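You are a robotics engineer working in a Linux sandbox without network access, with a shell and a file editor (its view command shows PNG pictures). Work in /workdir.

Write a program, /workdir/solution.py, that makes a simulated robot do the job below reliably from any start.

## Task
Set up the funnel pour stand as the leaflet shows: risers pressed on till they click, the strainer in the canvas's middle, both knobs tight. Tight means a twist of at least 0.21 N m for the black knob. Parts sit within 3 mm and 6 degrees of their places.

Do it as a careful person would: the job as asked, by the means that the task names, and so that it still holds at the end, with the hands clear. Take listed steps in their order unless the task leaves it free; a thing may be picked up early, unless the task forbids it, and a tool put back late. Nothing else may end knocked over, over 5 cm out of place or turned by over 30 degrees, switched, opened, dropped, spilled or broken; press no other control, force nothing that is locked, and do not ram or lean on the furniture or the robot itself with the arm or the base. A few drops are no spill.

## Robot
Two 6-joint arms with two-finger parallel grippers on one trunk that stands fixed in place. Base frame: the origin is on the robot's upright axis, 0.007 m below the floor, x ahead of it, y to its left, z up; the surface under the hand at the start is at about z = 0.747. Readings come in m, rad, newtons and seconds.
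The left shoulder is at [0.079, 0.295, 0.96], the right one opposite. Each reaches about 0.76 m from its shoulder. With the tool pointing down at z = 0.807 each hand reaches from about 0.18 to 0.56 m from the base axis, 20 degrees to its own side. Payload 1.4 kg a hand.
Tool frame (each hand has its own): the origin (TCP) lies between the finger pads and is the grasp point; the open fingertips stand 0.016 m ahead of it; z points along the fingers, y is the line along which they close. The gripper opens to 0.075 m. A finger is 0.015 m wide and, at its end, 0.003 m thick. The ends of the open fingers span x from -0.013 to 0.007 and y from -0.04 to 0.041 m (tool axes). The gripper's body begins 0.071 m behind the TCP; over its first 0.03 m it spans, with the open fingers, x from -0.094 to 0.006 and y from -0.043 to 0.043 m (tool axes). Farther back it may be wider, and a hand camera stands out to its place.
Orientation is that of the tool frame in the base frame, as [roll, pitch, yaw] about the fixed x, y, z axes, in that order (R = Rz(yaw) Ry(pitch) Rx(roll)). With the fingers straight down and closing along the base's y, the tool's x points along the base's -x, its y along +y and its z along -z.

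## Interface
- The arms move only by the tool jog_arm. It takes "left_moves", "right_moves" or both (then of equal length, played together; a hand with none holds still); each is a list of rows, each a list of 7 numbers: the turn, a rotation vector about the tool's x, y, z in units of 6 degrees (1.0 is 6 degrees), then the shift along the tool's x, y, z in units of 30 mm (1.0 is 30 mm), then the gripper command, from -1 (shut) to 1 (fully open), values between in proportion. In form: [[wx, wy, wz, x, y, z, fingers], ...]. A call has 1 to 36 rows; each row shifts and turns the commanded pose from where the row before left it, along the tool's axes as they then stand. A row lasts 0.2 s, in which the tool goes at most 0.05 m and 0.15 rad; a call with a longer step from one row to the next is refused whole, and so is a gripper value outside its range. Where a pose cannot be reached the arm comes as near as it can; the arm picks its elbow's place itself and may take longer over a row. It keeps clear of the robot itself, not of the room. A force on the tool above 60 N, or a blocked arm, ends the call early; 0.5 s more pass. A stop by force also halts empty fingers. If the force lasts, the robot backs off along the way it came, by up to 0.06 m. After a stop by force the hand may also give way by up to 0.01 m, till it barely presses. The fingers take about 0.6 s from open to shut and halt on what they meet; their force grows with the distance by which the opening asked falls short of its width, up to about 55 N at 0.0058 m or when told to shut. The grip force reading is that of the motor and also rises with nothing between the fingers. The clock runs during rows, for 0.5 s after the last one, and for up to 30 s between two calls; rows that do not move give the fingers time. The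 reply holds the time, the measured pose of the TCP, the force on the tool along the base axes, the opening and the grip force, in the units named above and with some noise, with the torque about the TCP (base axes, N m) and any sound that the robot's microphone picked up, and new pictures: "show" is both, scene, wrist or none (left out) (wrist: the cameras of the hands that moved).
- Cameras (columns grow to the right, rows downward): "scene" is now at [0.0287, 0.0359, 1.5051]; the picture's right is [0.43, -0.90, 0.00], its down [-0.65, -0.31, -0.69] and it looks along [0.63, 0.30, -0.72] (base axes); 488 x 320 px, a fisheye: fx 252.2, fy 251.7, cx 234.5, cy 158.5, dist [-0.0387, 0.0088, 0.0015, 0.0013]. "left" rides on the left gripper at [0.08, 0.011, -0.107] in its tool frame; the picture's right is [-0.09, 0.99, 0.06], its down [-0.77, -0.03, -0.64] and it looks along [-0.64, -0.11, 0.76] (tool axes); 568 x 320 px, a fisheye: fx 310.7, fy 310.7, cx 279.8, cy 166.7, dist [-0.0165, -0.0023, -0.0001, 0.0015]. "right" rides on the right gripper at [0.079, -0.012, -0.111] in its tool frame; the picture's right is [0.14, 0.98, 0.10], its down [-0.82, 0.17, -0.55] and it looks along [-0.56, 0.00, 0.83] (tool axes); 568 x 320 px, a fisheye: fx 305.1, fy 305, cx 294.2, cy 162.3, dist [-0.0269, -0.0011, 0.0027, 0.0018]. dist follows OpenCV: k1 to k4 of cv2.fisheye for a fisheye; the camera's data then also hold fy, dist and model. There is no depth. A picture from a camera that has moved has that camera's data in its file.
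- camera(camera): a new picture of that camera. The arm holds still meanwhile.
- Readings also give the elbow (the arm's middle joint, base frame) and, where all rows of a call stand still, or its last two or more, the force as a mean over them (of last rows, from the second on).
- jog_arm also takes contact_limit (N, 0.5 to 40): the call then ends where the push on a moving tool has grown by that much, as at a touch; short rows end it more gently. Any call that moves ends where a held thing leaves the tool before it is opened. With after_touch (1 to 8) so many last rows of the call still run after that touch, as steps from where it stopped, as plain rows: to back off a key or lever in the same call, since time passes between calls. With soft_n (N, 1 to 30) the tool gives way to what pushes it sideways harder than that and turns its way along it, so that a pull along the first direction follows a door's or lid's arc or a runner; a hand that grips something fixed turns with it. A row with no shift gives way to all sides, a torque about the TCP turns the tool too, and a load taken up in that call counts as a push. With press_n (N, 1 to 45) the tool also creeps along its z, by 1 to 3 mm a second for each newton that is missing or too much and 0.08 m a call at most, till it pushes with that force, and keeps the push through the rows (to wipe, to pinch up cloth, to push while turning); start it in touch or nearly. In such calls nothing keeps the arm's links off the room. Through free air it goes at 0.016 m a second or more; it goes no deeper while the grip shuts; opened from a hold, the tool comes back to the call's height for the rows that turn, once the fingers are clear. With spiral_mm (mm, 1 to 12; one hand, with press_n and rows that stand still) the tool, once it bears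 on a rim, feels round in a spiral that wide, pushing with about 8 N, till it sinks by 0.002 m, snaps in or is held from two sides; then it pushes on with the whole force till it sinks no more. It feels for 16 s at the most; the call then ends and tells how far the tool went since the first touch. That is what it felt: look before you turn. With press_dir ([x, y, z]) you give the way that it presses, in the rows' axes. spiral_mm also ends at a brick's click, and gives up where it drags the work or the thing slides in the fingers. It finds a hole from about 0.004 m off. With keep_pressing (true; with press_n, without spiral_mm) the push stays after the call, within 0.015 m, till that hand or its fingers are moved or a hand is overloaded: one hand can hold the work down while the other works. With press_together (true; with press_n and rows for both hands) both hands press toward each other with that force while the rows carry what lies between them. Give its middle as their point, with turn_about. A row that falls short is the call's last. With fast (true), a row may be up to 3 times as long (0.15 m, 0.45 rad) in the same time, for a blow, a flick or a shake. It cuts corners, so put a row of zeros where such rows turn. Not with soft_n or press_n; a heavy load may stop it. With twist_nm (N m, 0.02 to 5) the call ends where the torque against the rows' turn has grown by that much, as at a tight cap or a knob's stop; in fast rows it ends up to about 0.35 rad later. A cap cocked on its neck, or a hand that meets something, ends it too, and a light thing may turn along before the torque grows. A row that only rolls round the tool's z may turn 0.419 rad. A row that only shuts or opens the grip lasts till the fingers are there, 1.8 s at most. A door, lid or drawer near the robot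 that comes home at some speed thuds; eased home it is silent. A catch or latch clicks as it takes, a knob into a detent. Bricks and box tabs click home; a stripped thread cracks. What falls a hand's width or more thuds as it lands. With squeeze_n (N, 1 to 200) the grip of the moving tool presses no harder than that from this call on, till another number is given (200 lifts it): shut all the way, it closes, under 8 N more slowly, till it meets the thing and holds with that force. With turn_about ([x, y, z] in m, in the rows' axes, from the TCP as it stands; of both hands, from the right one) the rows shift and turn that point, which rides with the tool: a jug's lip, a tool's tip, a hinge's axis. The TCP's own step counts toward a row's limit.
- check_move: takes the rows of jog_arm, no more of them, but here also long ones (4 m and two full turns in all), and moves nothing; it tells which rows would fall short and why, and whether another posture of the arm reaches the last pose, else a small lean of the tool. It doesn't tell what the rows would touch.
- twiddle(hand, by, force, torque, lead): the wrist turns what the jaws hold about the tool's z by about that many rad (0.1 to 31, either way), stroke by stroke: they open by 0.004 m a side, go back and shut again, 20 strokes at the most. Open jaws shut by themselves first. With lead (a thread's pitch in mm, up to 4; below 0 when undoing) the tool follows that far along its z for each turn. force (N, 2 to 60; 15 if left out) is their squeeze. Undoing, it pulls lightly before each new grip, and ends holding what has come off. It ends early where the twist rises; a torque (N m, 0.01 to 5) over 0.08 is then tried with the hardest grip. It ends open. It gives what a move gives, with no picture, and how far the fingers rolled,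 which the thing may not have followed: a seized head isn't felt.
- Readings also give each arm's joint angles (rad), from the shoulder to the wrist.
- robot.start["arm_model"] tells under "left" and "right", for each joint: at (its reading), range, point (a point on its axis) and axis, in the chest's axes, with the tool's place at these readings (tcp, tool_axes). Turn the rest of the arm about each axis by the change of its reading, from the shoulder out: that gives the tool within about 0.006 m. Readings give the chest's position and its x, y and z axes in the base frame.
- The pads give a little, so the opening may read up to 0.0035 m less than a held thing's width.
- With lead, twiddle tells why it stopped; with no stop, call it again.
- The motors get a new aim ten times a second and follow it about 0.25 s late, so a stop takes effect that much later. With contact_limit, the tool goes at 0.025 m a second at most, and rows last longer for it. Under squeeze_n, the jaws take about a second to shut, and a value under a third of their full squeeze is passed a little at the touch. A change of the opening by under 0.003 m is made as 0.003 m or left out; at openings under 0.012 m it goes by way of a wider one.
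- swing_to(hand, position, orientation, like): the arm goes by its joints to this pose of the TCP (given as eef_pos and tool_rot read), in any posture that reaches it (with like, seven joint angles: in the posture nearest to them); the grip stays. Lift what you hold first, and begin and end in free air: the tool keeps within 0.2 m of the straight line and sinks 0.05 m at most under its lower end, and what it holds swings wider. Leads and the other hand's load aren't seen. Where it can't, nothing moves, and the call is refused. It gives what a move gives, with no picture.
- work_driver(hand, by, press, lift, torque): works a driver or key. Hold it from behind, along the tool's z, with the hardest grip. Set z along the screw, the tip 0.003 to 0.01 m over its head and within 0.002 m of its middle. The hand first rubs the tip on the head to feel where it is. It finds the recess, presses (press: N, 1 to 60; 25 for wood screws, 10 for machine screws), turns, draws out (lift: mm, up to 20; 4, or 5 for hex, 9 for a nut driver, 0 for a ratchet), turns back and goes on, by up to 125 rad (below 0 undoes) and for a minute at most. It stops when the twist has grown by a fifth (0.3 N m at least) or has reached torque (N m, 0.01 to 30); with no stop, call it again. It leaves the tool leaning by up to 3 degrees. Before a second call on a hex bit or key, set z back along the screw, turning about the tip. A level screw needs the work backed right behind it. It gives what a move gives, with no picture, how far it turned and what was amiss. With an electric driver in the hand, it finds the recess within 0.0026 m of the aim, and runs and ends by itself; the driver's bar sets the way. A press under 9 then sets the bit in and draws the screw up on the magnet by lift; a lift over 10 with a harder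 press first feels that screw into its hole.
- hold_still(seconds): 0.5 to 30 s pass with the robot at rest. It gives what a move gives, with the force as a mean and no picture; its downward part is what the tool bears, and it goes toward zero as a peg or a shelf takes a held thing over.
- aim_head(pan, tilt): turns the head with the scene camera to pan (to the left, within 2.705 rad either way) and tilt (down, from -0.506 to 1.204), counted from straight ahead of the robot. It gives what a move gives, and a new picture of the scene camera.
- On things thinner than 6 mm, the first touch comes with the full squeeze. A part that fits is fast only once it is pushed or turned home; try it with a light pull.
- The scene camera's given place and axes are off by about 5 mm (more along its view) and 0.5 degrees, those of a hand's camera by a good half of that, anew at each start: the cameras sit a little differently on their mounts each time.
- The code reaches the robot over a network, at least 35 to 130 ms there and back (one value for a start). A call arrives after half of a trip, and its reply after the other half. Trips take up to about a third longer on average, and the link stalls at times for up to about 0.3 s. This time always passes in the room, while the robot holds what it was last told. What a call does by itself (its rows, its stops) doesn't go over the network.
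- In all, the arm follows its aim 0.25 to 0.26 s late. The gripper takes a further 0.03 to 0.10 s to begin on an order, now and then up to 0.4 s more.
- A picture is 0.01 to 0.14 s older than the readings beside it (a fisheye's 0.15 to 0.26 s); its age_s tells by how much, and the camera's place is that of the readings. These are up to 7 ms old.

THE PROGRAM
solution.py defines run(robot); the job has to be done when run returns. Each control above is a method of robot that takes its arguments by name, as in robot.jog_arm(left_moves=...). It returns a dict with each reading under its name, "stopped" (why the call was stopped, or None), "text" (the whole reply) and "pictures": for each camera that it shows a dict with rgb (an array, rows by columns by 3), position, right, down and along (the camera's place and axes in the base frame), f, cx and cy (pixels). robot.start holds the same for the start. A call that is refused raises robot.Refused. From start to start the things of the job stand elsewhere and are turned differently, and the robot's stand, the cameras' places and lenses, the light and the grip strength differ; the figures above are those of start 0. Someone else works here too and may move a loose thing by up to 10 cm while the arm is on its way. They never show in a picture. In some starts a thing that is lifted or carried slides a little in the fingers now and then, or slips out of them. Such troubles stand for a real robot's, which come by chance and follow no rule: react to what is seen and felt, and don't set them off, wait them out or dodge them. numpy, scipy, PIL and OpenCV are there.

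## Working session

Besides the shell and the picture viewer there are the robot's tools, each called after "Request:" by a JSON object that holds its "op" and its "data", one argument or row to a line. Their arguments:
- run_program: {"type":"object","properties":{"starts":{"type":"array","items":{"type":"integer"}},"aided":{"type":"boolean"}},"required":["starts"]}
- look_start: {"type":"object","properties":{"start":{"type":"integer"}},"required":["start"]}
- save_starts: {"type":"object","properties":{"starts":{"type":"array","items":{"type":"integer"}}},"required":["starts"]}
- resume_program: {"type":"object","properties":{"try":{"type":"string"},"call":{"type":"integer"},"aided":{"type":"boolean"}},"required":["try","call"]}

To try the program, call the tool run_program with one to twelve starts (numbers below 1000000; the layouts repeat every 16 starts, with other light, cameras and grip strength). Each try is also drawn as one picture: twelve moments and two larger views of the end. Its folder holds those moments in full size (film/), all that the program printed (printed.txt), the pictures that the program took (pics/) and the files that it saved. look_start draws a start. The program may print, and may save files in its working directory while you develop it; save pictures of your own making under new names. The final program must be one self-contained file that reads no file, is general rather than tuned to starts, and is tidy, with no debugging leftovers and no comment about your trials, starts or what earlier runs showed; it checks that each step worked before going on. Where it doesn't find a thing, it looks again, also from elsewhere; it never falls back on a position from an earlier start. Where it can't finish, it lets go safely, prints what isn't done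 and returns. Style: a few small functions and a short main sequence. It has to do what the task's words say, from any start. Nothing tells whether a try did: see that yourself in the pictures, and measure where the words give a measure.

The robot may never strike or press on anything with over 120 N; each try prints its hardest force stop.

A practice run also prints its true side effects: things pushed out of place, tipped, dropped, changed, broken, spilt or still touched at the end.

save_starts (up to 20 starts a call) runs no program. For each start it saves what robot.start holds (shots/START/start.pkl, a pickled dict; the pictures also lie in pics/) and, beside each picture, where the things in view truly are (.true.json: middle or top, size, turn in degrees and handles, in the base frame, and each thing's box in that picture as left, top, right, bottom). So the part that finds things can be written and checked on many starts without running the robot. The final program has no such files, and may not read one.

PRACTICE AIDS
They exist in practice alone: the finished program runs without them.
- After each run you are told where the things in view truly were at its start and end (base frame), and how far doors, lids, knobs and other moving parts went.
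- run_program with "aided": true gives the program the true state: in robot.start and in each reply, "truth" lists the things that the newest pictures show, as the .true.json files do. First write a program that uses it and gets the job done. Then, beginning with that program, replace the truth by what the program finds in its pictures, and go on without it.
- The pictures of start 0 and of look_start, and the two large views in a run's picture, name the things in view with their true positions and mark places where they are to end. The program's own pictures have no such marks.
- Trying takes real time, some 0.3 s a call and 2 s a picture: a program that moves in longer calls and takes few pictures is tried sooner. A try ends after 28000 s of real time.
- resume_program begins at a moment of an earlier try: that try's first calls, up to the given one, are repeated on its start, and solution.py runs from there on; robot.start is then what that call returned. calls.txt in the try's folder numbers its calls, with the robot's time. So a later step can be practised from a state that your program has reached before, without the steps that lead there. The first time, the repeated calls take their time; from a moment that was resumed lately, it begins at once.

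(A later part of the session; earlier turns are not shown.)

```bash
cd /workdir && cat src/e_bench.py src/f_plan.py
```

```text
# ---------------------------------------------------------------- the bench

FOUND, SURE = 0.32, 0.45  # the lowest scores that count as a sighting, and as a sure one
FLOORS = {PAN: PAN_FLOOR * MM, CANVAS: 17 * MM}


class Thing:
    def __init__(self, name, kind, colour):
        self.name, self.kind, self.colour = name, kind, colour
        self.pose = self.origin = None
        self.seen = self.placed = self.perched = self.badly_held = False

    @property
    def centre(self):
        return apply(self.pose, self.kind.shape.centre)


class Bench:
    """The table, what is on it and the two arms that work there."""

    def __init__(self, robot):
        self.robot, self.table, self.top, self.head_error = robot, 0.74, None, np.eye(4)
        self.things = [Thing(*entry) for entry in KIT]
        self.pan, = self.named("drip pan")
        self.setbacks = 0
        self.arms = [Arm(robot, name, self) for name in ("right", "left")]

    @property
    def holder(self):
        return next((arm for arm in self.arms if arm.held), None)

    @property
    def placed(self):
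        return [thing for thing in self.things if thing.placed]

    def stand(self, *shells):
        """The pan's fittings and all that is placed on them, as one shape."""
        return joined([(thing.kind.detail, inv(self.pan.pose) @ thing.pose) for thing in self.placed], shells)

    def named(self, name):
        return [thing for thing in self.things if thing.name == name]

    def obstacles(self, *ignored):
        return [(TRUNK, UPRIGHT)] + [(t.kind.body, t.pose) for t in self.things if t not in ignored and t.pose is not None]

    def cover(self, *ignored):
        return self.obstacles(*ignored, *self.named("support"))

    def move(self, thing, pose):
        """Notes a thing's new pose; the pan and what is placed on it go together."""
        if thing.placed:
            step = pose @ inv(thing.pose)
            for other in self.things:
                other.pose = step @ other.pose if other.placed else other.pose
        thing.pose = pose

    def level(self, point):
        """The height of what lies under a point: the table, the pan's floor or the canvas on its risers."""
        floors = [t.pose[2, 3] + FLOORS[t.kind] for t in self.things if t.placed and t.kind in FLOORS
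                  and (abs(apply(inv(t.pose), point)[:2]) < t.kind.shape.half[:2]).all()]
        return max(floors, default=self.table)

    def search(self, view, thing, middle, span):
        view.others = self.cover(thing)
        level = self.table if max(span) > 0.15 else self.level(middle)
        score, pose = search(view, thing, np.r_[middle[:2], level], span)
        if pose is not None:
            pose = stud_first(view, thing, pose)
            pose[2, 3] += max(level - thing.kind.shape.bottom(pose), 0)
        return score, pose

    def use(self, arm):
        """Gets every other arm out of the way."""
        for other in self.arms:
            if other is not arm and not other.away:
                other.travel(other.parked)
        return arm

    def look_down(self, y):
        """The head's picture of the table around a line straight ahead, y to the left."""
        view = View(self.robot.aim_head(pan=1.8 * y, tilt=1.0)["pictures"]["scene"])
        view.pose, view.blockers = self.head_error @ view.pose, [(TRUNK, shift(-0.012 * X)), *self.arms[0].body, *self.arms[1].body]
        return view

    def look_at(self, point, far, choice=0):
        """A hand's picture of a point; each choice looks from another side."""
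        options = [(cost + 2 * arm.away, arm, q)
                   for arm in self.arms for q, cost in zip(*arm.outlooks(point, far, (0.4, 0.55, 0.1)[choice]))]
        if not options:
            raise Trouble("no hand can look there")
        for _ in range(choice + 1):
            _, arm, q = min(options, key=lambda option: option[0])
            options = [option for option in options if option[1] is not arm or norm(option[2] - q) > 1.0] or options
        arm.opening = arm.opening if arm.held else OPEN
        self.use(arm).travel(q)
        return arm.look()


def survey(bench, things):
    """Finds things with the head's camera."""
    bench.use(None)
    views = {y: bench.look_down(y) for y in (0.25, -0.25)}
    for thing in things:
        x, depth = (0.78, 0.15) if thing.kind is LEAFLET else (0.49, 0.32)
        found = [(*bench.search(view, thing, (x, y), (depth, 0.32)), view) for y, view in views.items()]
        score, pose, view = max(found, key=lambda entry: entry[0])
        if thing is bench.pan:
            stripe = np.linspace((-0.05, -0.093, 0.018), (0.05, -0.093, 0.018), 9)
            pose = max(pose, pose @ spin(Z, np.pi), key=lambda p: tint(view.sample(view.rgb, view.project(apply(p, stripe))))[:, 0].mean())
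        bench.move(thing, pose)
        log("survey", thing.name, score, thing.centre, thing.pose[:3, 2])
    return views


def survey_stand(bench):
    """Looks with the head whether the stand has been moved, and if so, where to."""
    bench.use(None)
    last, shape = shift(*bench.pan.pose[:2, 3], bench.table) @ heading(bench.pan.pose), bench.stand(PAN_RIM)
    view = bench.look_down(last[1, 3])
    view.others = bench.cover(*bench.placed)
    guesses = [pose for _, pose in sweep(view, shape, last @ spin(Z, np.arange(-45, 46, 3) * DEG), (0.12, 0.12), lambda points: 1 + 0 * points[..., 0])]
    pose, score = max((track(view, shape, guess, RESTING, 6) for guess in (last, *guesses)), key=lambda found: found[1])
    moved = score > FOUND and norm(gap(last, pose) * [1, 1, 0, 0, 0, 0.15]) > 0.012
    log("stand", score, track(view, shape, last, RESTING, 6)[1], gap(last, pose) * 1000, moved)
    bench.move(bench.pan, shift(*pose[:2, 3], bench.table) @ heading(pose) if moved else last)
    return moved


def review(bench, view, thing):
    """Brings the poses of a thing's loose neighbours up to date."""
    for other in bench.things:
        if other.pose is not None and not other.placed and other is not thing and other.kind is not TRESTLE:
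            if other.kind.body.distance(apply(inv(other.pose), thing.centre[None]))[0] < 0.1 + thing.kind.shape.radius / 2:
                if other.kind is LEAFLET:
                    view.others = bench.cover(other)
                    pose, score = track(view, LEAFLET.shape, other.pose, RESTING[:5] + [0.02], 20, (0.015, 0.015, 0, 0, 0, 0))
                elif view.shows(other.centre[None]).all():
                    score, pose = bench.search(view, other, other.centre, [0.06 if other.kind is FUNNEL else 0.025] * 2)
                else:
                    continue
                log("  review", other.name, score, pose is not None and (apply(pose, other.kind.shape.centre) - other.centre) * 1000)
                if score > FOUND + 0.05:
                    other.pose, other.seen = pose, True


def hunt(bench, thing):
    """Looks the table over with the hands' cameras, and takes what is most like the thing."""
    last = bench.pan.centre if thing.pose is None else thing.centre
    spots = [np.array([x, bench.pan.centre[1] + y, bench.table]) for x in (0.34, 0.62) for y in (-0.42, -0.22, 0, 0.28)]
    best = 0.0
    for spot in sorted(spots, key=lambda spot: norm(spot - last)):
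        score, pose = bench.search(bench.look_at(spot, 0.32), thing, spot, (0.17, 0.17))
        log("hunt", thing.name, spot, score, pose is not None and pose[:3, 3])
        if score > best:
            best, thing.pose = max((best, thing.pose), (score - 0.05 * (norm(pose[:3, 3] - last) > 0.15), pose), key=lambda found: found[0])
        if best > SURE:
            break


def locate(bench, thing, rounds=3, sure=SURE):
    """Finds a loose thing from close by; where it is gone, looks for it all over. Tells whether it is found."""
    for attempt in range(rounds):
        if attempt or thing.pose is None:
            hunt(bench, thing)
        for choice in range(3):
            before = thing.centre
            view = bench.look_at(before, 0.2 + 0.6 * thing.kind.shape.radius, choice)
            review(bench, view, thing)
            score, pose = bench.search(view, thing, before, (0.025, 0.025))
            if score < SURE:
                score, pose = max((score, pose), bench.search(view, thing, before, (0.12, 0.12)), key=lambda found: found[0])
            log("locate", thing.name, score, pose is not None and ((apply(pose, thing.kind.shape.centre) - before) * 1000, pose[:3, 2]))
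            if score > FOUND:
                thing.pose = pose
                if norm(thing.centre - before) < 0.035 and (score > sure - 0.03 * choice or attempt):
                    return True
            elif choice:
                break
    thing.pose = None
    return False


def sight_pan(bench, view):
    guess, slack = bench.pan.pose, [0.02] * 3 + [0.1] * 3
    rough = max((fit([view], PAN.shape, move @ guess, slack, widths=(8, 5, 2.5, 1.3))
                 for move in slide(view, PAN.shape, guess, 44, 3)), key=lambda found: found[1])
    return fit([view], PAN_DETAIL, rough[0], slack, widths=(3, 2, 1.3))


def calibrate(bench):
    """Finds each arm's joint errors, its camera's seat and the pan's pose from pictures of the pan."""
    first, sightings = bench.pan.pose, []
    spread = np.r_[0.008, 0.008, 0.008, 0.01, np.tile([0.015, 0.015, 0.012, 0.05, 0.03, 0.06, 0.007, 0.007, 0.007], 2)]

    def misfit(x):
        values = x * spread
        bench.pan.pose = nudged(first, np.r_[values[:3], 0, 0, values[3]])
        bench.arms[0].error, bench.arms[1].error = values[4:13], values[13:]
        return np.concatenate([x] + [weight @ gap(arm.frames(q)[2] @ arm.mount @ seen, bench.pan.pose) for arm, q, seen, weight in sightings])

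    x = np.zeros(len(spread))
    for arm in bench.arms:
        choices, cost = bench.use(arm).outlooks(bench.pan.centre, 0.29)
        apart, views = np.full(len(choices), 2.0), []
        while len(views) < 8 and sum(s[0] is arm for s in sightings) < 5:
            goal = choices[np.argmax(apart - 0.3 * cost)]
            apart = np.minimum(apart, norm(choices - goal, axis=1))
            arm.travel(goal)
            view = arm.look()
            pose, score, info = sight_pan(bench, view)
            if score > 0.45:
                noise = 4 * inv(info + np.eye(6)) + np.diag([0.8 * MM] * 3 + [0.3 * DEG] * 3) ** 2
                sightings.append((arm, arm.q, inv(view.pose) @ pose, np.linalg.cholesky(inv(noise)).T))
            log("sight", arm.name, score, gap(pose, bench.pan.pose) * 1000)
            view.pose, view.blockers = arm.given_mount, []
            views.append(view)
            seat = fit(views, finger_outline(OPEN), np.eye(4), [0.003] * 3 + [0.004] * 3, widths=(12, 8, 5, 2.5, 1.3))[0]
            arm.mount = inv(seat) @ arm.given_mount
            x = least_squares(misfit, x).x
            misfit(x)
            bench.table = bench.pan.pose[2, 3]
        if sum(s[0] is arm for s in sightings) < 3:
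            return False
    log("calibrated", x, misfit(x)[len(x):].std(), bench.pan.pose[:3, 3])
    return True


def take_stock(bench):
    """Finds everything, and ties arms and cameras to the pan, which has to lie still meanwhile."""
    for _ in range(4):
        for thing in bench.things:
            thing.pose = None
        survey(bench, bench.things)
        seen = bench.pan.pose
        if calibrate(bench):
            known = bench.pan.pose
            survey(bench, [bench.pan])
            if norm(gap(seen, bench.pan.pose)[:2]) < 0.012:
                break
    else:
        raise Trouble("the hands' cameras don't find the drip pan")
    bench.head_error = shift(gap(seen, known)[:3])
    for thing in bench.things:
        thing.pose = bench.head_error @ thing.pose
        thing.pose[2, 3] = bench.table + min(thing.kind.rests, key=lambda rest: abs(rest[2, 2] - thing.pose[2, 2]))[2, 3]
    bench.pan.pose, bench.pan.seen, bench.pan.placed = known, True, True
    for thing in bench.things:
        if not thing.seen and thing.kind.grips is not None:
            locate(bench, thing, 2)
    for name, kind in ("canvas", REST), ("bridge", TRESTLE):
        part, = bench.named(name)
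        if part.pose is None:
            raise Trouble("the %s isn't to be found" % name)
        bench.things.append(Thing("support", kind, WOOD))
        bench.things[-1].pose = part.pose @ inv(part.kind.rests[0])
    sides = ConvexHull([t.centre[:2] for t in bench.things if t.pose is not None]).equations
    spots = np.mgrid[0.2:0.7:0.02, -0.6:0.6:0.02, 1:2].reshape(3, -1).T
    spots = spots[(spots @ sides.T).max(axis=1) < 0] * [1, 1, bench.table]
    bench.top = spots[BRIDGE.shape.distance(apply(inv(part.pose), spots)) > 0.045, :2]


# ---------------------------------------------------------------- choosing how to hold and pass a part

BACK, LIFT = 0.04, 0.04
PASS_COST = 6.0
STROKE = np.pi / 4  # by which a hand must be able to go round a knob
PINCHES = np.concatenate([spin(Z, yaw * DEG) @ grips([(0, 0, 4)], np.arange(-60, 61, 2.5), depth)
                          for yaw in range(0, 360, 10) for depth in (11, 14)])
RAKES = np.array([spin(Z, yaw * DEG) @ spin(Y, tilt * DEG) @ DOWN @ spin(Z, roll * DEG) @ shift(-0.016 * Z)
                  for yaw in range(-16, 17, 4) for tilt in range(-70, -20, 2) for roll in range(-90, 91, 10)])
SIGHT_LINE = np.linspace((0.06, 0, -0.11), (0.016, 0, -0.022), 5)  # from the camera to a part, as the hand comes near


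def handholds(arm, thing, pose, turns, grips, upright=2.0, swing=0.0):
    """For each grip on a thing at a pose: the lowest cost over the thing's turns, and that tool pose."""
    tools = pose @ turns[:, None] @ grips
    cost = upright * (1 + tools[..., 2, 2]) + 8 * tools[..., 2, 1] ** 2 + 40 * (1 - turns[:, None, 2, 2])
    cost[(tools[..., 2, 2] > 0.01) | (tools[..., 2, :] @ [-0.04, 0, -0.08, 1] < arm.bench.table + 0.03)] = np.inf
    opening = np.broadcast_to(np.minimum(thing.kind.width(grips) + thing.kind.spare, OPEN), cost.shape)
    swung = [pose @ (turns @ spin(Z, -part * swing))[:, None] @ grips for part in (0.5, 1.1) if swing]
    for moved in tools, tools @ shift(-BACK * Z), shift(LIFT * Z) @ tools, *swung:
        fine = np.isfinite(cost)
        cost[fine] += arm.effort(moved[fine], opening[fine], thing) * (1 if moved is tools else 0.4)
    fine = np.isfinite(cost)
    cost[fine] += 6 * (distance(arm.bench.cover(thing), apply(tools[fine], SIGHT_LINE), 0.01).min(axis=1) < 5 * MM)
    return cost.min(axis=0), tools[cost.argmin(axis=0), np.arange(len(grips))]


def blindness(kind, grips):
    """A cost for grips with which the hand's camera doesn't look down on the upright part's foot."""
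    x, _, z = (apply(inv(grips), kind.foot[None])[:, 0] - [0.08, 0, -0.11]).T
    aside = np.maximum(abs(np.arctan2(-x, z) - 35 * DEG) - 15 * DEG, 0)
    flat = np.maximum(np.arccos(grips[:, 2, :3] @ [0.57, 0, -0.82]) - 42 * DEG, 0)
    return np.where(aside < 12 * DEG, 50 * aside ** 2 + 25 * flat ** 3, np.inf)


def awkwardness(bench, thing):
    if thing.pose is None:
        return np.inf
    return min(handholds(arm, thing, thing.pose, thing.kind.spins, thing.kind.grips)[0].min() for arm in bench.arms)


def pinches(bench, thing):
    """The handiest of all fingertip grips on a thing, for when no proper grip reaches it."""
    places = apply(thing.pose, np.outer([0.012, 0.065, 0.115], Z)) if thing.kind is POST else [thing.centre]
    tips = np.concatenate([inv(thing.pose) @ shift(place) @ PINCHES for place in places])
    tips = tips[thing.kind.width(tips) < thing.kind.width(tips).min() + 0.012]
    cost = np.minimum(*(handholds(arm, thing, thing.pose, UPRIGHT[None], tips)[0] for arm in bench.arms))
    return tips[np.argsort(cost)[:min(5, (cost < 35).sum())]]


def free_spots(bench, thing):
    """Resting poses for a thing on clear parts of the table, well apart."""
    shape, spots = thing.kind.shape, np.insert(bench.top, 2, bench.table + 0.01, axis=1)
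    worth = distance(bench.obstacles(thing), spots, shape.radius + 0.05) - 0.1 * abs(spots[:, 0] - 0.4) - 0.03 * abs(spots[:, 1])
    ways = [spin(Z, yaw * DEG) @ rest for rest in thing.kind.steady for yaw in range(0, 30 if rest is UPRIGHT else 360, 30)]
    poses = []
    for _ in range(12):
        spot = spots[worth.argmax()] - 0.01 * Z
        worth[norm(spots - spot, axis=1) < 0.07] = -np.inf
        poses += [shift(spot) @ way for way in ways]
    poses = np.reshape(poses, (-1, 4, 4))
    return poses[distance(bench.obstacles(thing), apply(poses, shape.points[::5]), 0.02).min(axis=1) > 0.016]


def plan(bench, thing, goal):
    """The first leg of the easiest way to the goal: arm, grip, the tool's pose for it, the thing's next pose and whether that is the goal."""
    def both(poses, turns, **options):
        found = [handholds(arm, thing, pose, turns, grips, **options) for pose in poses for arm in bench.arms]
        return [np.reshape(x, (len(poses), 2, *x[0].shape)) for x in zip(*found)]

    kind, holder = thing.kind, bench.holder
    extra = [inv(holder.hold)] if holder else pinches(bench, thing) if thing.badly_held else []
    grips = np.array([*kind.grips, *extra])
    (take,), (grasps,) = both(thing.pose[None], kind.spins)
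    take += bench.setbacks * np.random.default_rng(bench.setbacks).random(take.shape)  # a retry takes another grip
    if holder:
        take[:], take[bench.arms.index(holder), -1] = np.inf, 0
    put, tools = both(goal[None], kind.spins, upright=60.0 if kind is RISER else 2.0, swing=STROKE * (kind is KNOB))
    put += blindness(kind, grips)
    if thing.badly_held:
        put[..., len(kind.grips):] = np.inf
    spots = free_spots(bench, thing)
    if (take + put).min() > take.min() + put.min() + PASS_COST and len(spots):
        retake, (drop, drop_tools) = both(spots, kind.spins)[0], both(spots, kind.drops)
        retake[..., len(kind.grips):] = np.inf
        tools = np.concatenate([tools, drop_tools])
        for _ in range(3):
            onward = (retake + put.min(axis=0)).min(axis=(1, 2), keepdims=True)
            put = np.concatenate([put[:1], drop + onward + PASS_COST])
    spot, arm, grip = np.unravel_index((take + put).argmin(), put.shape)
    log("plan", thing.name, "take", take.min(axis=1), "put", put[0].min(axis=1), "total", (take + put).min(), "spot", spot, "arm", arm, "grip", grip,
        take[arm, grip], grasps[arm, grip][:3, 2], tools[spot, arm, grip][:3, 2], tools[spot, arm, grip][:3, 3])
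    if not np.isfinite((take + put).min()):
        raise Trouble("no hand can bring the %s to its place" % thing.name)
    return bench.arms[arm], grips[grip], grasps[arm, grip], tools[spot, arm, grip] @ inv(grips[grip]), spot == 0
```

```bash
cd /workdir && cat src/g_hands.py src/i_main.py
```

```text
# ---------------------------------------------------------------- taking, carrying and letting go

STANDING = [0.01, 0.01, 0.004, 0.008, 0.008, 0.03]  # how far the stand may differ from where it was last seen


def refit(arm, thing, reach):
    view = arm.look()
    view.others = arm.bench.cover(thing)
    pose, score = track(view, thing.kind.shape, thing.pose, RESTING, reach)
    log("refit", thing.name, score, gap(thing.pose, pose) * 1000)
    if score < FOUND:
        raise Trouble("the %s isn't where it was seen" % thing.name)
    thing.pose = stud_first(view, thing, pose)
    if thing.pose is not pose:
        raise Trouble("the post lies the other way round")
    return view


def feel_table(arm, thing, approach, view):
    """Touches the table beside a thing, and moves the thing's pose along the line of sight onto that level."""
    shape = thing.kind.shape
    arm.touch(thing.pose @ approach, 0.02)
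    rise = finger_outline(arm.opening).bottom(arm.tool) - shape.bottom(thing.pose)
    log("table", rise * 1000, (finger_outline(arm.opening).bottom(arm.tool) - arm.bench.table) * 1000)
    sight = view.pose[:3, 3] - thing.centre
    thing.pose = fit([view], shape, shift(rise * sight / sight[2]) @ thing.pose, np.multiply(RESTING, [1, 1, 0.1, 0.5, 0.5, 1]))[0]


def pick(arm, thing, grip, grasp):
    """Closes in on a thing by sight, grips it and lifts it."""
    kind, bottom = thing.kind, thing.kind.shape.bottom(thing.pose)
    thing.pose, thing.perched = nearest(thing.pose @ kind.turns, grasp @ inv(grip)), False
    approach, arm.opening = inv(thing.pose) @ grasp, min(kind.width(grip) + kind.spare, OPEN)
    arm.bench.use(arm).travel(arm.joints(grasp @ shift(-BACK * Z)))
    for reach, steps in (40, (0.034, 0.028)), (12, (0.018, 0.01)):
        view = refit(arm, thing, reach)
        for back in steps:
            arm.move(thing.pose @ approach @ shift(-back * Z))
    if finger_outline(arm.opening).bottom(grasp) - 7 * MM < bottom < arm.bench.table + 0.01 and grasp[2, 0] > -0.65:
        feel_table(arm, thing, approach, view)
    arm.settle(thing.pose @ approach)
    miss = gap(UPRIGHT, inv(arm.tool) @ thing.pose @ approach)
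    log("at grasp", miss * 1000)
    arm.grip(0, kind.squeeze)
    log("gripped", kind.width(grip), arm.width)
    if not -0.007 < arm.width - kind.width(grip) < kind.spare - 0.009:
        raise Trouble("the fingers missed the %s" % thing.name)
    arm.held, arm.hold = thing, nudged(UPRIGHT, miss * [1, 0, 1, 0, 1, 0]) @ inv(grip)
    thing.origin = arm.tool @ arm.hold
    arm.move(shift(LIFT * Z) @ thing.pose @ approach)


def rake(bench, thing):
    """Draws a thing that no grip reaches nearer, with the shut fingertips laid over its far edge."""
    def drawn(tools):
        tips = tools @ shift(0.016 * Z)
        tips[..., :3, :3] = turn(0.15 * np.cross(Z, out))[:3, :3] @ tips[..., :3, :3]
        return shift(-0.045 * out) @ tips @ shift(-0.016 * Z)

    arm, half = bench.arms[int(thing.centre[1] > 0)], thing.kind.shape.half
    out = arm.outward(thing.centre)
    reaches = np.concatenate([frame(out, np.cross(Z, out), Z, k * half[0] * out + 0.8 * half[2] * Z) @ RAKES for k in (1.5, 1.1, 0.5)])
    tools = shift(thing.centre) @ reaches
    cost = np.repeat([0, 5, 15], len(RAKES)) + 5 * tools[:, 2, 2] + sum(arm.effort(T, 0, thing) for T in (tools, shift(0.03 * Z) @ tools, drawn(tools)))
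    best = reaches[cost.argmin()]
    log("rake", cost.min(), cost.argmin() // len(RAKES), best[:3, 2], best[:3, 0], arm.joints(shift(thing.centre) @ best))
    if not np.isfinite(cost.min()):
        raise Trouble("no hand reaches the %s" % thing.name)
    arm.opening = 0.03
    bench.use(arm).travel(arm.joints(shift(thing.centre + 0.03 * Z) @ best))
    refit(arm, thing, 40)
    arm.grip(0, 10)
    arm.settle(shift(thing.centre + 0.012 * Z) @ best, 2 * NEAR)
    arm.touch(shift(thing.centre) @ best, half[2])
    arm.move(drawn(arm.tool), 0.006)
    arm.move(shift(LIFT * Z) @ arm.tool)
    thing.pose = shift(-0.035 * out) @ thing.pose
    log("raked", rel(thing))


def let_go(arm):
    """Takes the load off the arm, opens a little and draws back."""
    arm.push(arm.q)
    thing, arm.held = arm.held, None
    thing.pose = arm.tool @ arm.hold
    arm.grip(arm.width + 0.014)
    arm.move(arm.tool @ shift(-BACK * Z))


def set_down(arm, pose):
    arm.travel(arm.joints(shift(LIFT * Z) @ pose @ inv(arm.hold)))
    arm.look()
    arm.move(shift(0.012 * Z) @ pose @ inv(arm.hold))
    arm.touch(pose @ inv(arm.hold), 0.02)
    let_go(arm)


def find_stand(bench, view, wide):
    """The pan's pose in a hand's picture, going by all that is placed on it, and a score."""
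    last, view.others = bench.pan.pose, bench.cover(*bench.placed)
    level = shift(*last[:2, 3], bench.table if wide else last[2, 3]) @ heading(last)
    pose, score = track(view, bench.stand(), level, STANDING, 12, (0.014 * wide, 0.014 * wide, 0, 0, 0, 0))
    log("anchor", score, gap(level, pose) * 1000)
    return pose, score


def watch(arm):
    """Brings the other hand's camera to where it sees the held part across the holding hand's line of sight."""
    thing, helper, view = arm.held, arm.other, arm.other.view
    shape, foot = thing.kind.shape, apply(thing.pose, thing.kind.foot)
    own = unit(foot - apply(arm.tool, arm.mount[:3, 3]))
    q, cost = helper.outlooks(thing.centre - 0.02 * Z, 0.24 + 0.5 * shape.radius, 0.7, own * (thing.kind is not CANVAS))
    apart = helper.room(q, OPEN, 0.07, arm.body)[0].min(axis=1) > 0.06
    q, cost, points = q[apart][:80], cost[apart][:80], apply(thing.pose, shape.points[::1 + len(shape.points) // 40])
    if not len(q):
        raise Trouble("the other hand can't see the %s" % thing.name)
    for i, tool in enumerate(helper.frames(q)[2]):
        view.pose, view.blockers, view.others = tool @ helper.mount, hand_blockers(tool, OPEN) + arm.body, arm.bench.cover(thing)
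        cost[i] += 8 * np.average(~view.shows(points), weights=1 / (0.03 + norm(points - foot, axis=1)))
    log("watch", len(q), cost.argmin(), cost.min(), cost[0])
    helper.opening = OPEN
    helper.travel(q[cost.argmin()])


def swivelled(hold, angle):
    return shift(0.01 * Z) @ spin(Y, angle) @ shift(-0.01 * Z) @ hold


def sight(arm, wide=False):
    """Finds how the held part stands to the stand. One camera leaves the depth open, so both hands' lines of sight are crossed."""
    def cross_in(view, pan, part, doubt):
        place, eye = apply(inv(pan), np.array([apply(part, kind.foot), view.pose[:3, 3]]))
        places.append(place)
        weights.append(inv(np.eye(3) + 50 * np.outer(unit(place - eye), unit(place - eye)) + pan[:3, :3].T @ doubt @ pan[:3, :3]))
        foot = np.linalg.solve(sum(weights), sum(w @ p for w, p in zip(weights, places)))
        bench.move(bench.pan, shift(apply(arm.tool @ arm.hold, kind.foot)) @ bearing @ shift(-foot))
        log("   cross", place * 1000, unit(place - eye), (foot - place) @ weights[-1] @ (foot - place) * 1e6, rel(arm.held))

    bench, kind, axes, places, weights = arm.bench, arm.held.kind, arm.tool[:3, :3], [], []
    view = arm.other.look()
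    pan, found = find_stand(bench, view, wide)
    view.others = bench.cover(arm.held)
    slack = (np.kron(np.eye(2), axes) * [0.005, 0.005, 0.005, 0.012, 0.03, 0.012]).T
    part, score = max((track(view, kind.shape, arm.tool @ swivelled(arm.hold, a), slack, 14) for a in kind.swivels), key=lambda f: f[1])
    log("side", score, gap(arm.hold, inv(arm.tool) @ part) * 1000)
    if min(found, score) > FOUND:
        arm.hold = swivelled(arm.hold, rotvec(heading(pan) @ inv(pan) @ part @ inv(arm.held.pose)) @ axes[:, 1])
        bearing = heading(arm.tool @ arm.hold @ inv(part) @ pan)
        cross_in(view, pan, part, 0 * axes)
    view = arm.look()
    pan, found = find_stand(bench, view, wide and not places)
    if found > FOUND:
        bearing = bearing if places else heading(pan)
        cross_in(view, pan, arm.held.pose, (kind is CANVAS) * axes * [30, 0, 30] @ axes.T)
    if not places:
        raise Trouble("the stand isn't where it was seen")


def over(arm, seat, height=0.0):
    """The tool's pose that has the held part at a height over a seat on the stand."""
    return arm.bench.pan.pose @ shift(height * Z) @ seat @ inv(arm.hold)


def off_seat(arm, seat):
    foot = shift(arm.held.kind.foot)
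    return gap(seat @ foot, inv(arm.bench.pan.pose) @ arm.tool @ arm.hold @ foot)


def line_up(arm, seat, height):
    """Brings the held part to a height over its seat, steering by sight."""
    arm.travel(arm.joints(over(arm, seat, height + 0.015)))
    watch(arm)
    for attempt in range(5):
        sight(arm, attempt == 0)
        miss = off_seat(arm, seat)
        log("line", miss * 1000)
        if attempt and norm(miss[:2]) < 0.002 + attempt * MM and miss[2] < height + 0.008:
            return
        arm.settle(over(arm, seat, height), NEAR * [1.5, 1.5, 2, 0.7, 0.7, 1])
    raise Trouble("the %s doesn't get over its place" % arm.held.name)


def tap(arm, seat, offset=(0, 0, 0)):
    """Lowers the held part toward its seat. Returns the height at which it bears."""
    arm.touch(shift(offset) @ over(arm, seat), 5 * MM)
    log("felt", np.multiply(offset, 1000), off_seat(arm, seat) * 1000, rel(arm.held))
    return off_seat(arm, seat)[2]


def is_seated(bench, thing, seat):
    """Looks whether a part that was let go sits in its place; if it sits close by, notes where."""
    seat = nearest(seat @ thing.kind.turns, inv(bench.pan.pose) @ thing.pose)
    shape, thing.pose, thing.placed = thing.kind.shape, bench.pan.pose @ seat, False
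    for choice in range(3):
        view = bench.look_at(thing.centre, 0.18 + 0.7 * shape.radius, choice)
        pan, found = find_stand(bench, view, True)
        if found < FOUND:
            continue
        bench.move(bench.pan, pan)
        view.others, place = bench.cover(thing), pan @ seat
        exact = fit([view], shape, place, [0.4 * MM] * 3 + [0.003] * 3, widths=(2, 1.3))[1]
        pose, score = track(view, shape, place, [0.01, 0.01, 0.002, 0.02, 0.02, 0.1], 20)
        worst = norm(apply(pose, shape.corners) - apply(place, shape.corners), axis=1).max()
        log("check", thing.name, exact, score, worst * 1000, gap(place, pose) * 1000, rel(thing))
        if score > FOUND and (norm(gap(place, pose)[:2]) > 1.8 * MM if thing.kind is STRAINER else worst > 6 * MM and score > exact + 0.1):
            thing.pose, thing.perched = pose, True
            return False
        if score > FOUND:
            return True
    return False


# ---------------------------------------------------------------- the job

def bring(bench, thing, seat):
    """Gets a thing into a hand that can take it to its seat. Returns that arm and the seat, turned to suit it."""
    for passes in range(7):
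        if not bench.holder:
            if not (thing.perched or locate(bench, thing, sure=FOUND if passes else SURE)):
                raise Trouble("the %s isn't to be found" % thing.name)
            thing.badly_held = awkwardness(bench, thing) > 20
            if thing.badly_held and awkwardness(bench, thing) > 45 and not len(pinches(bench, thing)):
                rake(bench, thing)
                continue
            arm, grip, grasp, _, _ = plan(bench, thing, bench.pan.pose @ seat)
            pick(arm, thing, grip, grasp)
        bench.holder.look()
        arm, _, _, pose, last = plan(bench, thing, bench.pan.pose @ seat)
        if last:
            snap(bench, "holding " + thing.name)
            return arm, inv(bench.pan.pose) @ pose
        set_down(arm, pose)
    raise Trouble("no good hold on the %s" % thing.name)


def recover(bench, put_back):
    """After a setback: gets the hands clear and finds the stand anew."""
    for arm in bench.arms:
        if not arm.away:
            arm.relax()
            if arm.held and (arm.opening or arm.width < 0.008):
                arm.held.pose, arm.held = arm.tool @ arm.hold, None
            if not (arm.held or arm.opening):
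                arm.grip(arm.width + 0.014)
            arm.move(shift(0.03 * Z) @ arm.tool if arm.held else arm.tool @ shift(-BACK * Z))
    if bench.holder and put_back:
        set_down(bench.holder, bench.holder.held.origin)
    survey_stand(bench)


def install(bench, name, seat, fasten):
    """Puts a part of that name on a seat, and starts over after each setback."""
    thing = bench.holder and bench.holder.held
    for bench.setbacks in range(8):
        try:
            if bench.setbacks and not thing.perched:
                recover(bench, bench.setbacks % 2 == 0 and thing.kind is not CANVAS)
            if not (bench.holder or thing and thing.perched):
                thing = min((t for t in bench.named(name) if not t.placed), key=lambda t: awkwardness(bench, t))
            arm, turned = bring(bench, thing, seat)
            fasten(arm, turned)
            let_go(arm)
            if thing.kind in (RISER, KNOB) or is_seated(bench, thing, seat):
                thing.pose, thing.placed = nearest(bench.pan.pose @ seat @ thing.kind.turns, thing.pose), True
                log("DONE", name, rel(thing))
                snap(bench, name)
                return
        except (Trouble, bench.robot.Refused) as trouble:
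            log("SETBACK", name, trouble)
    raise Trouble("the %s isn't in its place" % name)


def run(robot):
    bench = unsnap(robot) if robot.start["clock"] > 5 else Bench(robot)
    STATE["bench"] = bench
    try:
        if not bench.pan.placed:
            take_stock(bench)
            snap(bench, "calibrated")
        for name, places, fasten in STEPS:
            for place in sorted(np.multiply(places, MM), key=lambda place: -apply(bench.pan.pose, place)[0]):
                if not any(t.placed and norm(apply(bench.pan.pose, place) - t.pose[:3, 3]) < 0.01 for t in bench.named(name)):
                    install(bench, name, shift(place), fasten)
        print("The stand is set up.")
    except (Failure, robot.Refused) as failure:
        print("Not finished: %s. Not in place: %s." % (failure, ", ".join(t.name for t in bench.things if t.kind.grips is not None and not t.placed)))
        with suppress(Failure, robot.Refused):
            recover(bench, True)
    with suppress(Failure, robot.Refused):
        bench.use(None)
```

```bash
cd /workdir && cat src/h_steps.py
```

```text
# ---------------------------------------------------------------- the leaflet's steps

TAPS = MM * np.vstack([np.zeros((2, 3)), ring(1.7, 0, sides=6)[[0, 3, 5, 2, 4, 1]], ring(3.2, 0, sides=8)[np.arange(8) * 3 % 8]])
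CANVAS_SEAT, STUD_TIP, PITCH = 38.5 * MM, 6 * MM, 1.25 * MM
NOTCH, TIGHT = np.pi / 16, 0.33  # a knob is turned notch by notch (rad) till its twist has grown by so much (N m)


def feel_in(arm, seat, rim):
    """Lowers the held part onto its seat; as long as it stays up on the rim, lifts it and tries again close by.

    It passes the rim on the shoulder's own arc, which it keeps to however that joint jerks."""
    for offset in TAPS:
        mouth, arc = shift(offset) @ over(arm, seat, rim), arm.levers(arm.q, apply(arm.hold, arm.held.kind.foot))[1, :3]
        arm.settle(shift(7 * MM * arc / arc[2]) @ mouth, NEAR * [1, 1, 1.3, 1.5, 1.5, 1])
        if arm.touch(mouth, 2 * MM, arc / arc[2]) < -2 * MM and tap(arm, seat, offset) > 0.25 * rim:
            sight(arm)
        log("tapped", np.multiply(offset, 1000), off_seat(arm, seat) * 1000, rel(arm.held))
        if off_seat(arm, seat)[2] < 0.6 * rim or arm.clicked and arm.held.kind is RISER:
            return
        arm.move(shift(0.008 * Z) @ arm.tool)
        sight(arm)
    raise Trouble("the %s doesn't go in" % arm.held.name)


def press_riser(arm, seat):
    arm.clicked = False
    try:
        line_up(arm, seat, 0.018)
        feel_in(arm, seat, 0.0097)
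        base = arm.bench.use(arm).q
        for force in (6, 12, 20, 28, 34, 40, 45, 50, 54):
            if not arm.clicked:
                arm.push(base, force)
                log("push", force, off_seat(arm, seat) * 1000, arm.reply[arm.name + "_wrist_force"])
        arm.push(base)
        raise Trouble("the riser doesn't click")
    except Trouble:
        if not arm.clicked:
            raise


def lay_canvas(arm, seat):
    """The hand can't lie flat so low. It hooks the far side behind the risers' nubs and sinks, while the canvas prises the fingers apart."""
    def tilted(tilt, pull=0.0):
        return nearest(shift(CANVAS_SEAT * Z) @ CANVAS.turns, seat) @ shift((0.055 - pull) * X) @ spin(Y, tilt) @ shift(-0.052 * X)

    dip, last = angle(seat[:3, 2], Z), 10 * DEG
    line_up(arm, tilted(dip), 0.016)
    arm.settle(over(arm, tilted(dip)), 1.5 * NEAR)
    log("down", rel(arm.held))
    arm.grip(0, 5)
    start, end = arm.tool, over(arm, tilted(last, 0.01) @ prised(dip - last), -0.003)
    for part in (0.33, 0.67, 1, 1):
        with suppress(Trouble):  # the swivel may be reported as a loss
            arm.move(nudged(start, part * gap(start, end)), 0.005)
    log("hooked", rel(arm.held), arm.width, gap(arm.tool, end)[:3] * 1000)
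    arm.grip(0.05)


def stand_strainer(arm, seat):
    line_up(arm, seat, 0.009)
    for attempt in range(6):
        arm.settle(over(arm, seat, 4 * MM))
        arm.settle(over(arm, seat, 0.5 * MM), NEAR * [1, 1, 0.5, 1, 1, 2])
        sight(arm)
        log("set", off_seat(arm, seat) * 1000, rel(arm.held))
        if norm(off_seat(arm, seat)[:3] * [1, 1, 0.5]) < (1.1 + 0.2 * attempt) * MM:
            return


def stand_post(arm, seat):
    """The post goes in leaning, one corner first; drawn into the socket's corner, it is set upright."""
    def foot(lean, slide, height):
        tipped = shift((0.01 + slide) * corner) @ turn(lean * DEG * unit(np.cross(Z, corner))) @ shift(-0.01 * corner)
        return over(arm, seat @ tipped, height)

    for corner in sorted(box(1, 1, 0)[::2], key=lambda corner: -arm.hold[2, :3] @ corner):
        line_up(arm, seat, 0.036)
        arm.settle(foot(8, -3 * MM, 0.034), NEAR * 1.6)
        height = arm.touch(foot(8, -3 * MM, 0), -0.015)
        log("corner", corner, height * 1000, rel(arm.held))
        for lean, slide, sink in (8, 0, 2), (8, 3, 3), (4, 3, 4), (0, 2, 6), (0, 0, 9):
            arm.move(foot(lean, slide * MM, height - sink * MM), 0.004)
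        if tap(arm, seat) < 0.012:
            return
        arm.move(over(arm, seat, 0.045))
    raise Trouble("the post doesn't go in")


def lay_bridge(arm, seat):
    """The end by the hand goes on first. Held loosely, the other end is swung to and fro till it drops on its stud."""
    def swung(rise, swing=0, along=0):
        ends = spin(Z, swing / (2 * SPAN)) @ spin(Y, -rise / (2 * SPAN))
        return seat @ shift(BRIDGE.foot + along * MM * X) @ ends @ shift(-BRIDGE.foot)

    for _ in range(4):
        line_up(arm, swung(20), 0.024)
        feel_in(arm, swung(20), 0.016)
        for alongs in (0,), (2, -2):
            arm.settle(over(arm, swung(12), 3 * MM), NEAR * [1, 1, 1, 0.6, 0.6, 0.4])
            arm.grip(0, 2)
            for along, swing in [*itertools.product(alongs, (0, 6, -6)), (0, 0)]:
                arm.move(over(arm, swung(0, swing, along), 3 * MM), 0.003)
            arm.grip(0)
            sight(arm)
            ends = apply(inv(arm.bench.pan.pose @ seat) @ arm.held.pose, np.outer([1, -1], BRIDGE.foot))
            log("swung", ends.ravel() * 1000, rel(arm.held))
            if ends[:, 2].max() < 0.009:
                return
        arm.move(shift(0.03 * Z) @ arm.tool, 0.005)
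    raise Trouble("the bridge doesn't go on")


def takes_bridge_along(arm, seat):
    """Tries the held knob with a light pull: on its thread it lifts the bridge's end."""
    bench, low, (bridge,) = arm.bench, arm.tool, arm.bench.named("bridge")
    view = arm.look()
    view.others = bench.cover(bridge)
    before = track(view, BRIDGE.shape, bridge.pose, [0.005, 0.005, 0.001, 0.008, 0.008, 0.03], 10)[0]
    arm.settle(shift(0.012 * Z) @ low, NEAR * [3, 3, 1.3, 2, 2, 3])
    view = arm.look()
    view.others, rise = bench.cover(bridge), arm.tool[2, 3] - low[2, 3]
    way = bench.pan.pose[:3, 0] * np.sign(seat[0, 3])
    lifted = nudged(before, rise * np.r_[Z / 2, np.cross(way, Z) / (2 * SPAN * MM)])
    stayed, came = (fit([view], BRIDGE.shape, pose, [0.5 * MM] * 3 + [0.003] * 3, widths=(2.5, 1.3))[1] for pose in (before, lifted))
    log("pull", rise * 1000, stayed, came, rel(arm.held), rel(bridge))
    return came > stayed or rise < 5 * MM


def tighten(arm, arc):
    """Turns a threaded knob down stroke by stroke; toward the thread's end it goes notch by notch and feels the twist."""
    turns, higher, twists = 0.0, 1.5 * MM, []
    for _ in range(280 // (len(arc) - 1)):
        level = higher + max(STUD_TIP - MM - PITCH * turns, 0)
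        with suppress(Trouble):
            arm.grip(0.055)
            arm.follow(arm.joints(over(arm, arc[::-1], level + MM)))
            arm.relax()
            arm.settle(over(arm, arc[0], level), NEAR * [2, 2, 1.2, 2, 2, 3])
            arm.grip(0, KNOB.squeeze)
            if not 0.025 < arm.width < 0.0335:  # the fingers have slid off its top, or have the bridge
                higher = np.clip(higher + 2 * MM * np.sign(arm.width - 0.03), -4 * MM, 8 * MM)
                log("  regrip", arm.width, rel(arm.held))
                continue
            notches = 4 if turns < 3.5 else 1
            for path in arm.joints(over(arm, arc[1:], level)).reshape(-1, notches, 6):
                twists.append(arm.follow(path, 0.012)[arm.name + "_moment"][2])
                turns += notches * NOTCH / (2 * np.pi)
                if twists[-1] > np.clip(min(twists[-3:]), np.median(twists), np.median(twists) + 0.2) + TIGHT:
                    log("tight", turns, np.median(twists), twists[-6:], rel(arm.held))
                    return
            log("  stroke", twists[-4:], arm.width, rel(arm.held))
    let_go(arm)
    raise Failure("a knob doesn't get tight")


def screw_knob(arm, seat):
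    """Starts the knob on its thread with the longest stroke that the arm has room for, then tightens it."""
    circle = seat @ spin(Z, -NOTCH * np.arange(48))
    cost = arm.effort(over(arm, circle), 0.055, arm.held) + strain(arm.joints(over(arm, circle, 0.03)))
    arc = circle[min((slice(first, first + count + 1) for first in range(0, 32, 2) for count in (4, 8, 12)),
                     key=lambda part: cost[part].max() - 4 * np.log(part.stop - part.start))]
    log("arc", len(arc), cost[:32:2])
    for count, offset in enumerate(TAPS[1:]):
        if count % 3 == 0:
            line_up(arm, arc[0], STUD_TIP + 0.008)
        arm.bench.use(arm).settle(shift(offset) @ over(arm, arc[0], STUD_TIP + 5 * MM))
        height = tap(arm, arc[0], offset)
        arm.follow(arm.joints(shift(offset) @ over(arm, arc[1:], height - MM)))
        if takes_bridge_along(arm, seat):
            arm.settle(over(arm, arc[-1], STUD_TIP - MM), 2 * NEAR)
            return tighten(arm, arc)
    raise Trouble("the knob doesn't catch its thread")


def hang_funnel(arm, seat):
    line_up(arm, seat, 0.034)
    feel_in(arm, seat, 0.0255)


# Each step: the part, its seats in the pan's frame (mm; the orange stripe is at -y) and how it goes on.
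STEPS = [("riser", box(PEG, PEG, (PAN_FLOOR, PAN_FLOOR))[::2], press_riser),
         ("canvas", [(0, 0, 38.5)], lay_canvas),
         ("strainer", [(0, 0, 55.5)], stand_strainer),
         ("post", [(SPAN, 0, PAN_FLOOR), (-SPAN, 0, PAN_FLOOR)], stand_post),
         ("bridge", [(0, 0, 134.5)], lay_bridge),
         ("knob", [(SPAN, 0, 144.5), (-SPAN, 0, 144.5)], screw_knob),
         ("purple funnel", [(-56, 0, 119)], hang_funnel),
         ("white funnel", [(0, 0, 119)], hang_funnel),
         ("teal funnel", [(56, 0, 119)], hang_funnel)]
```

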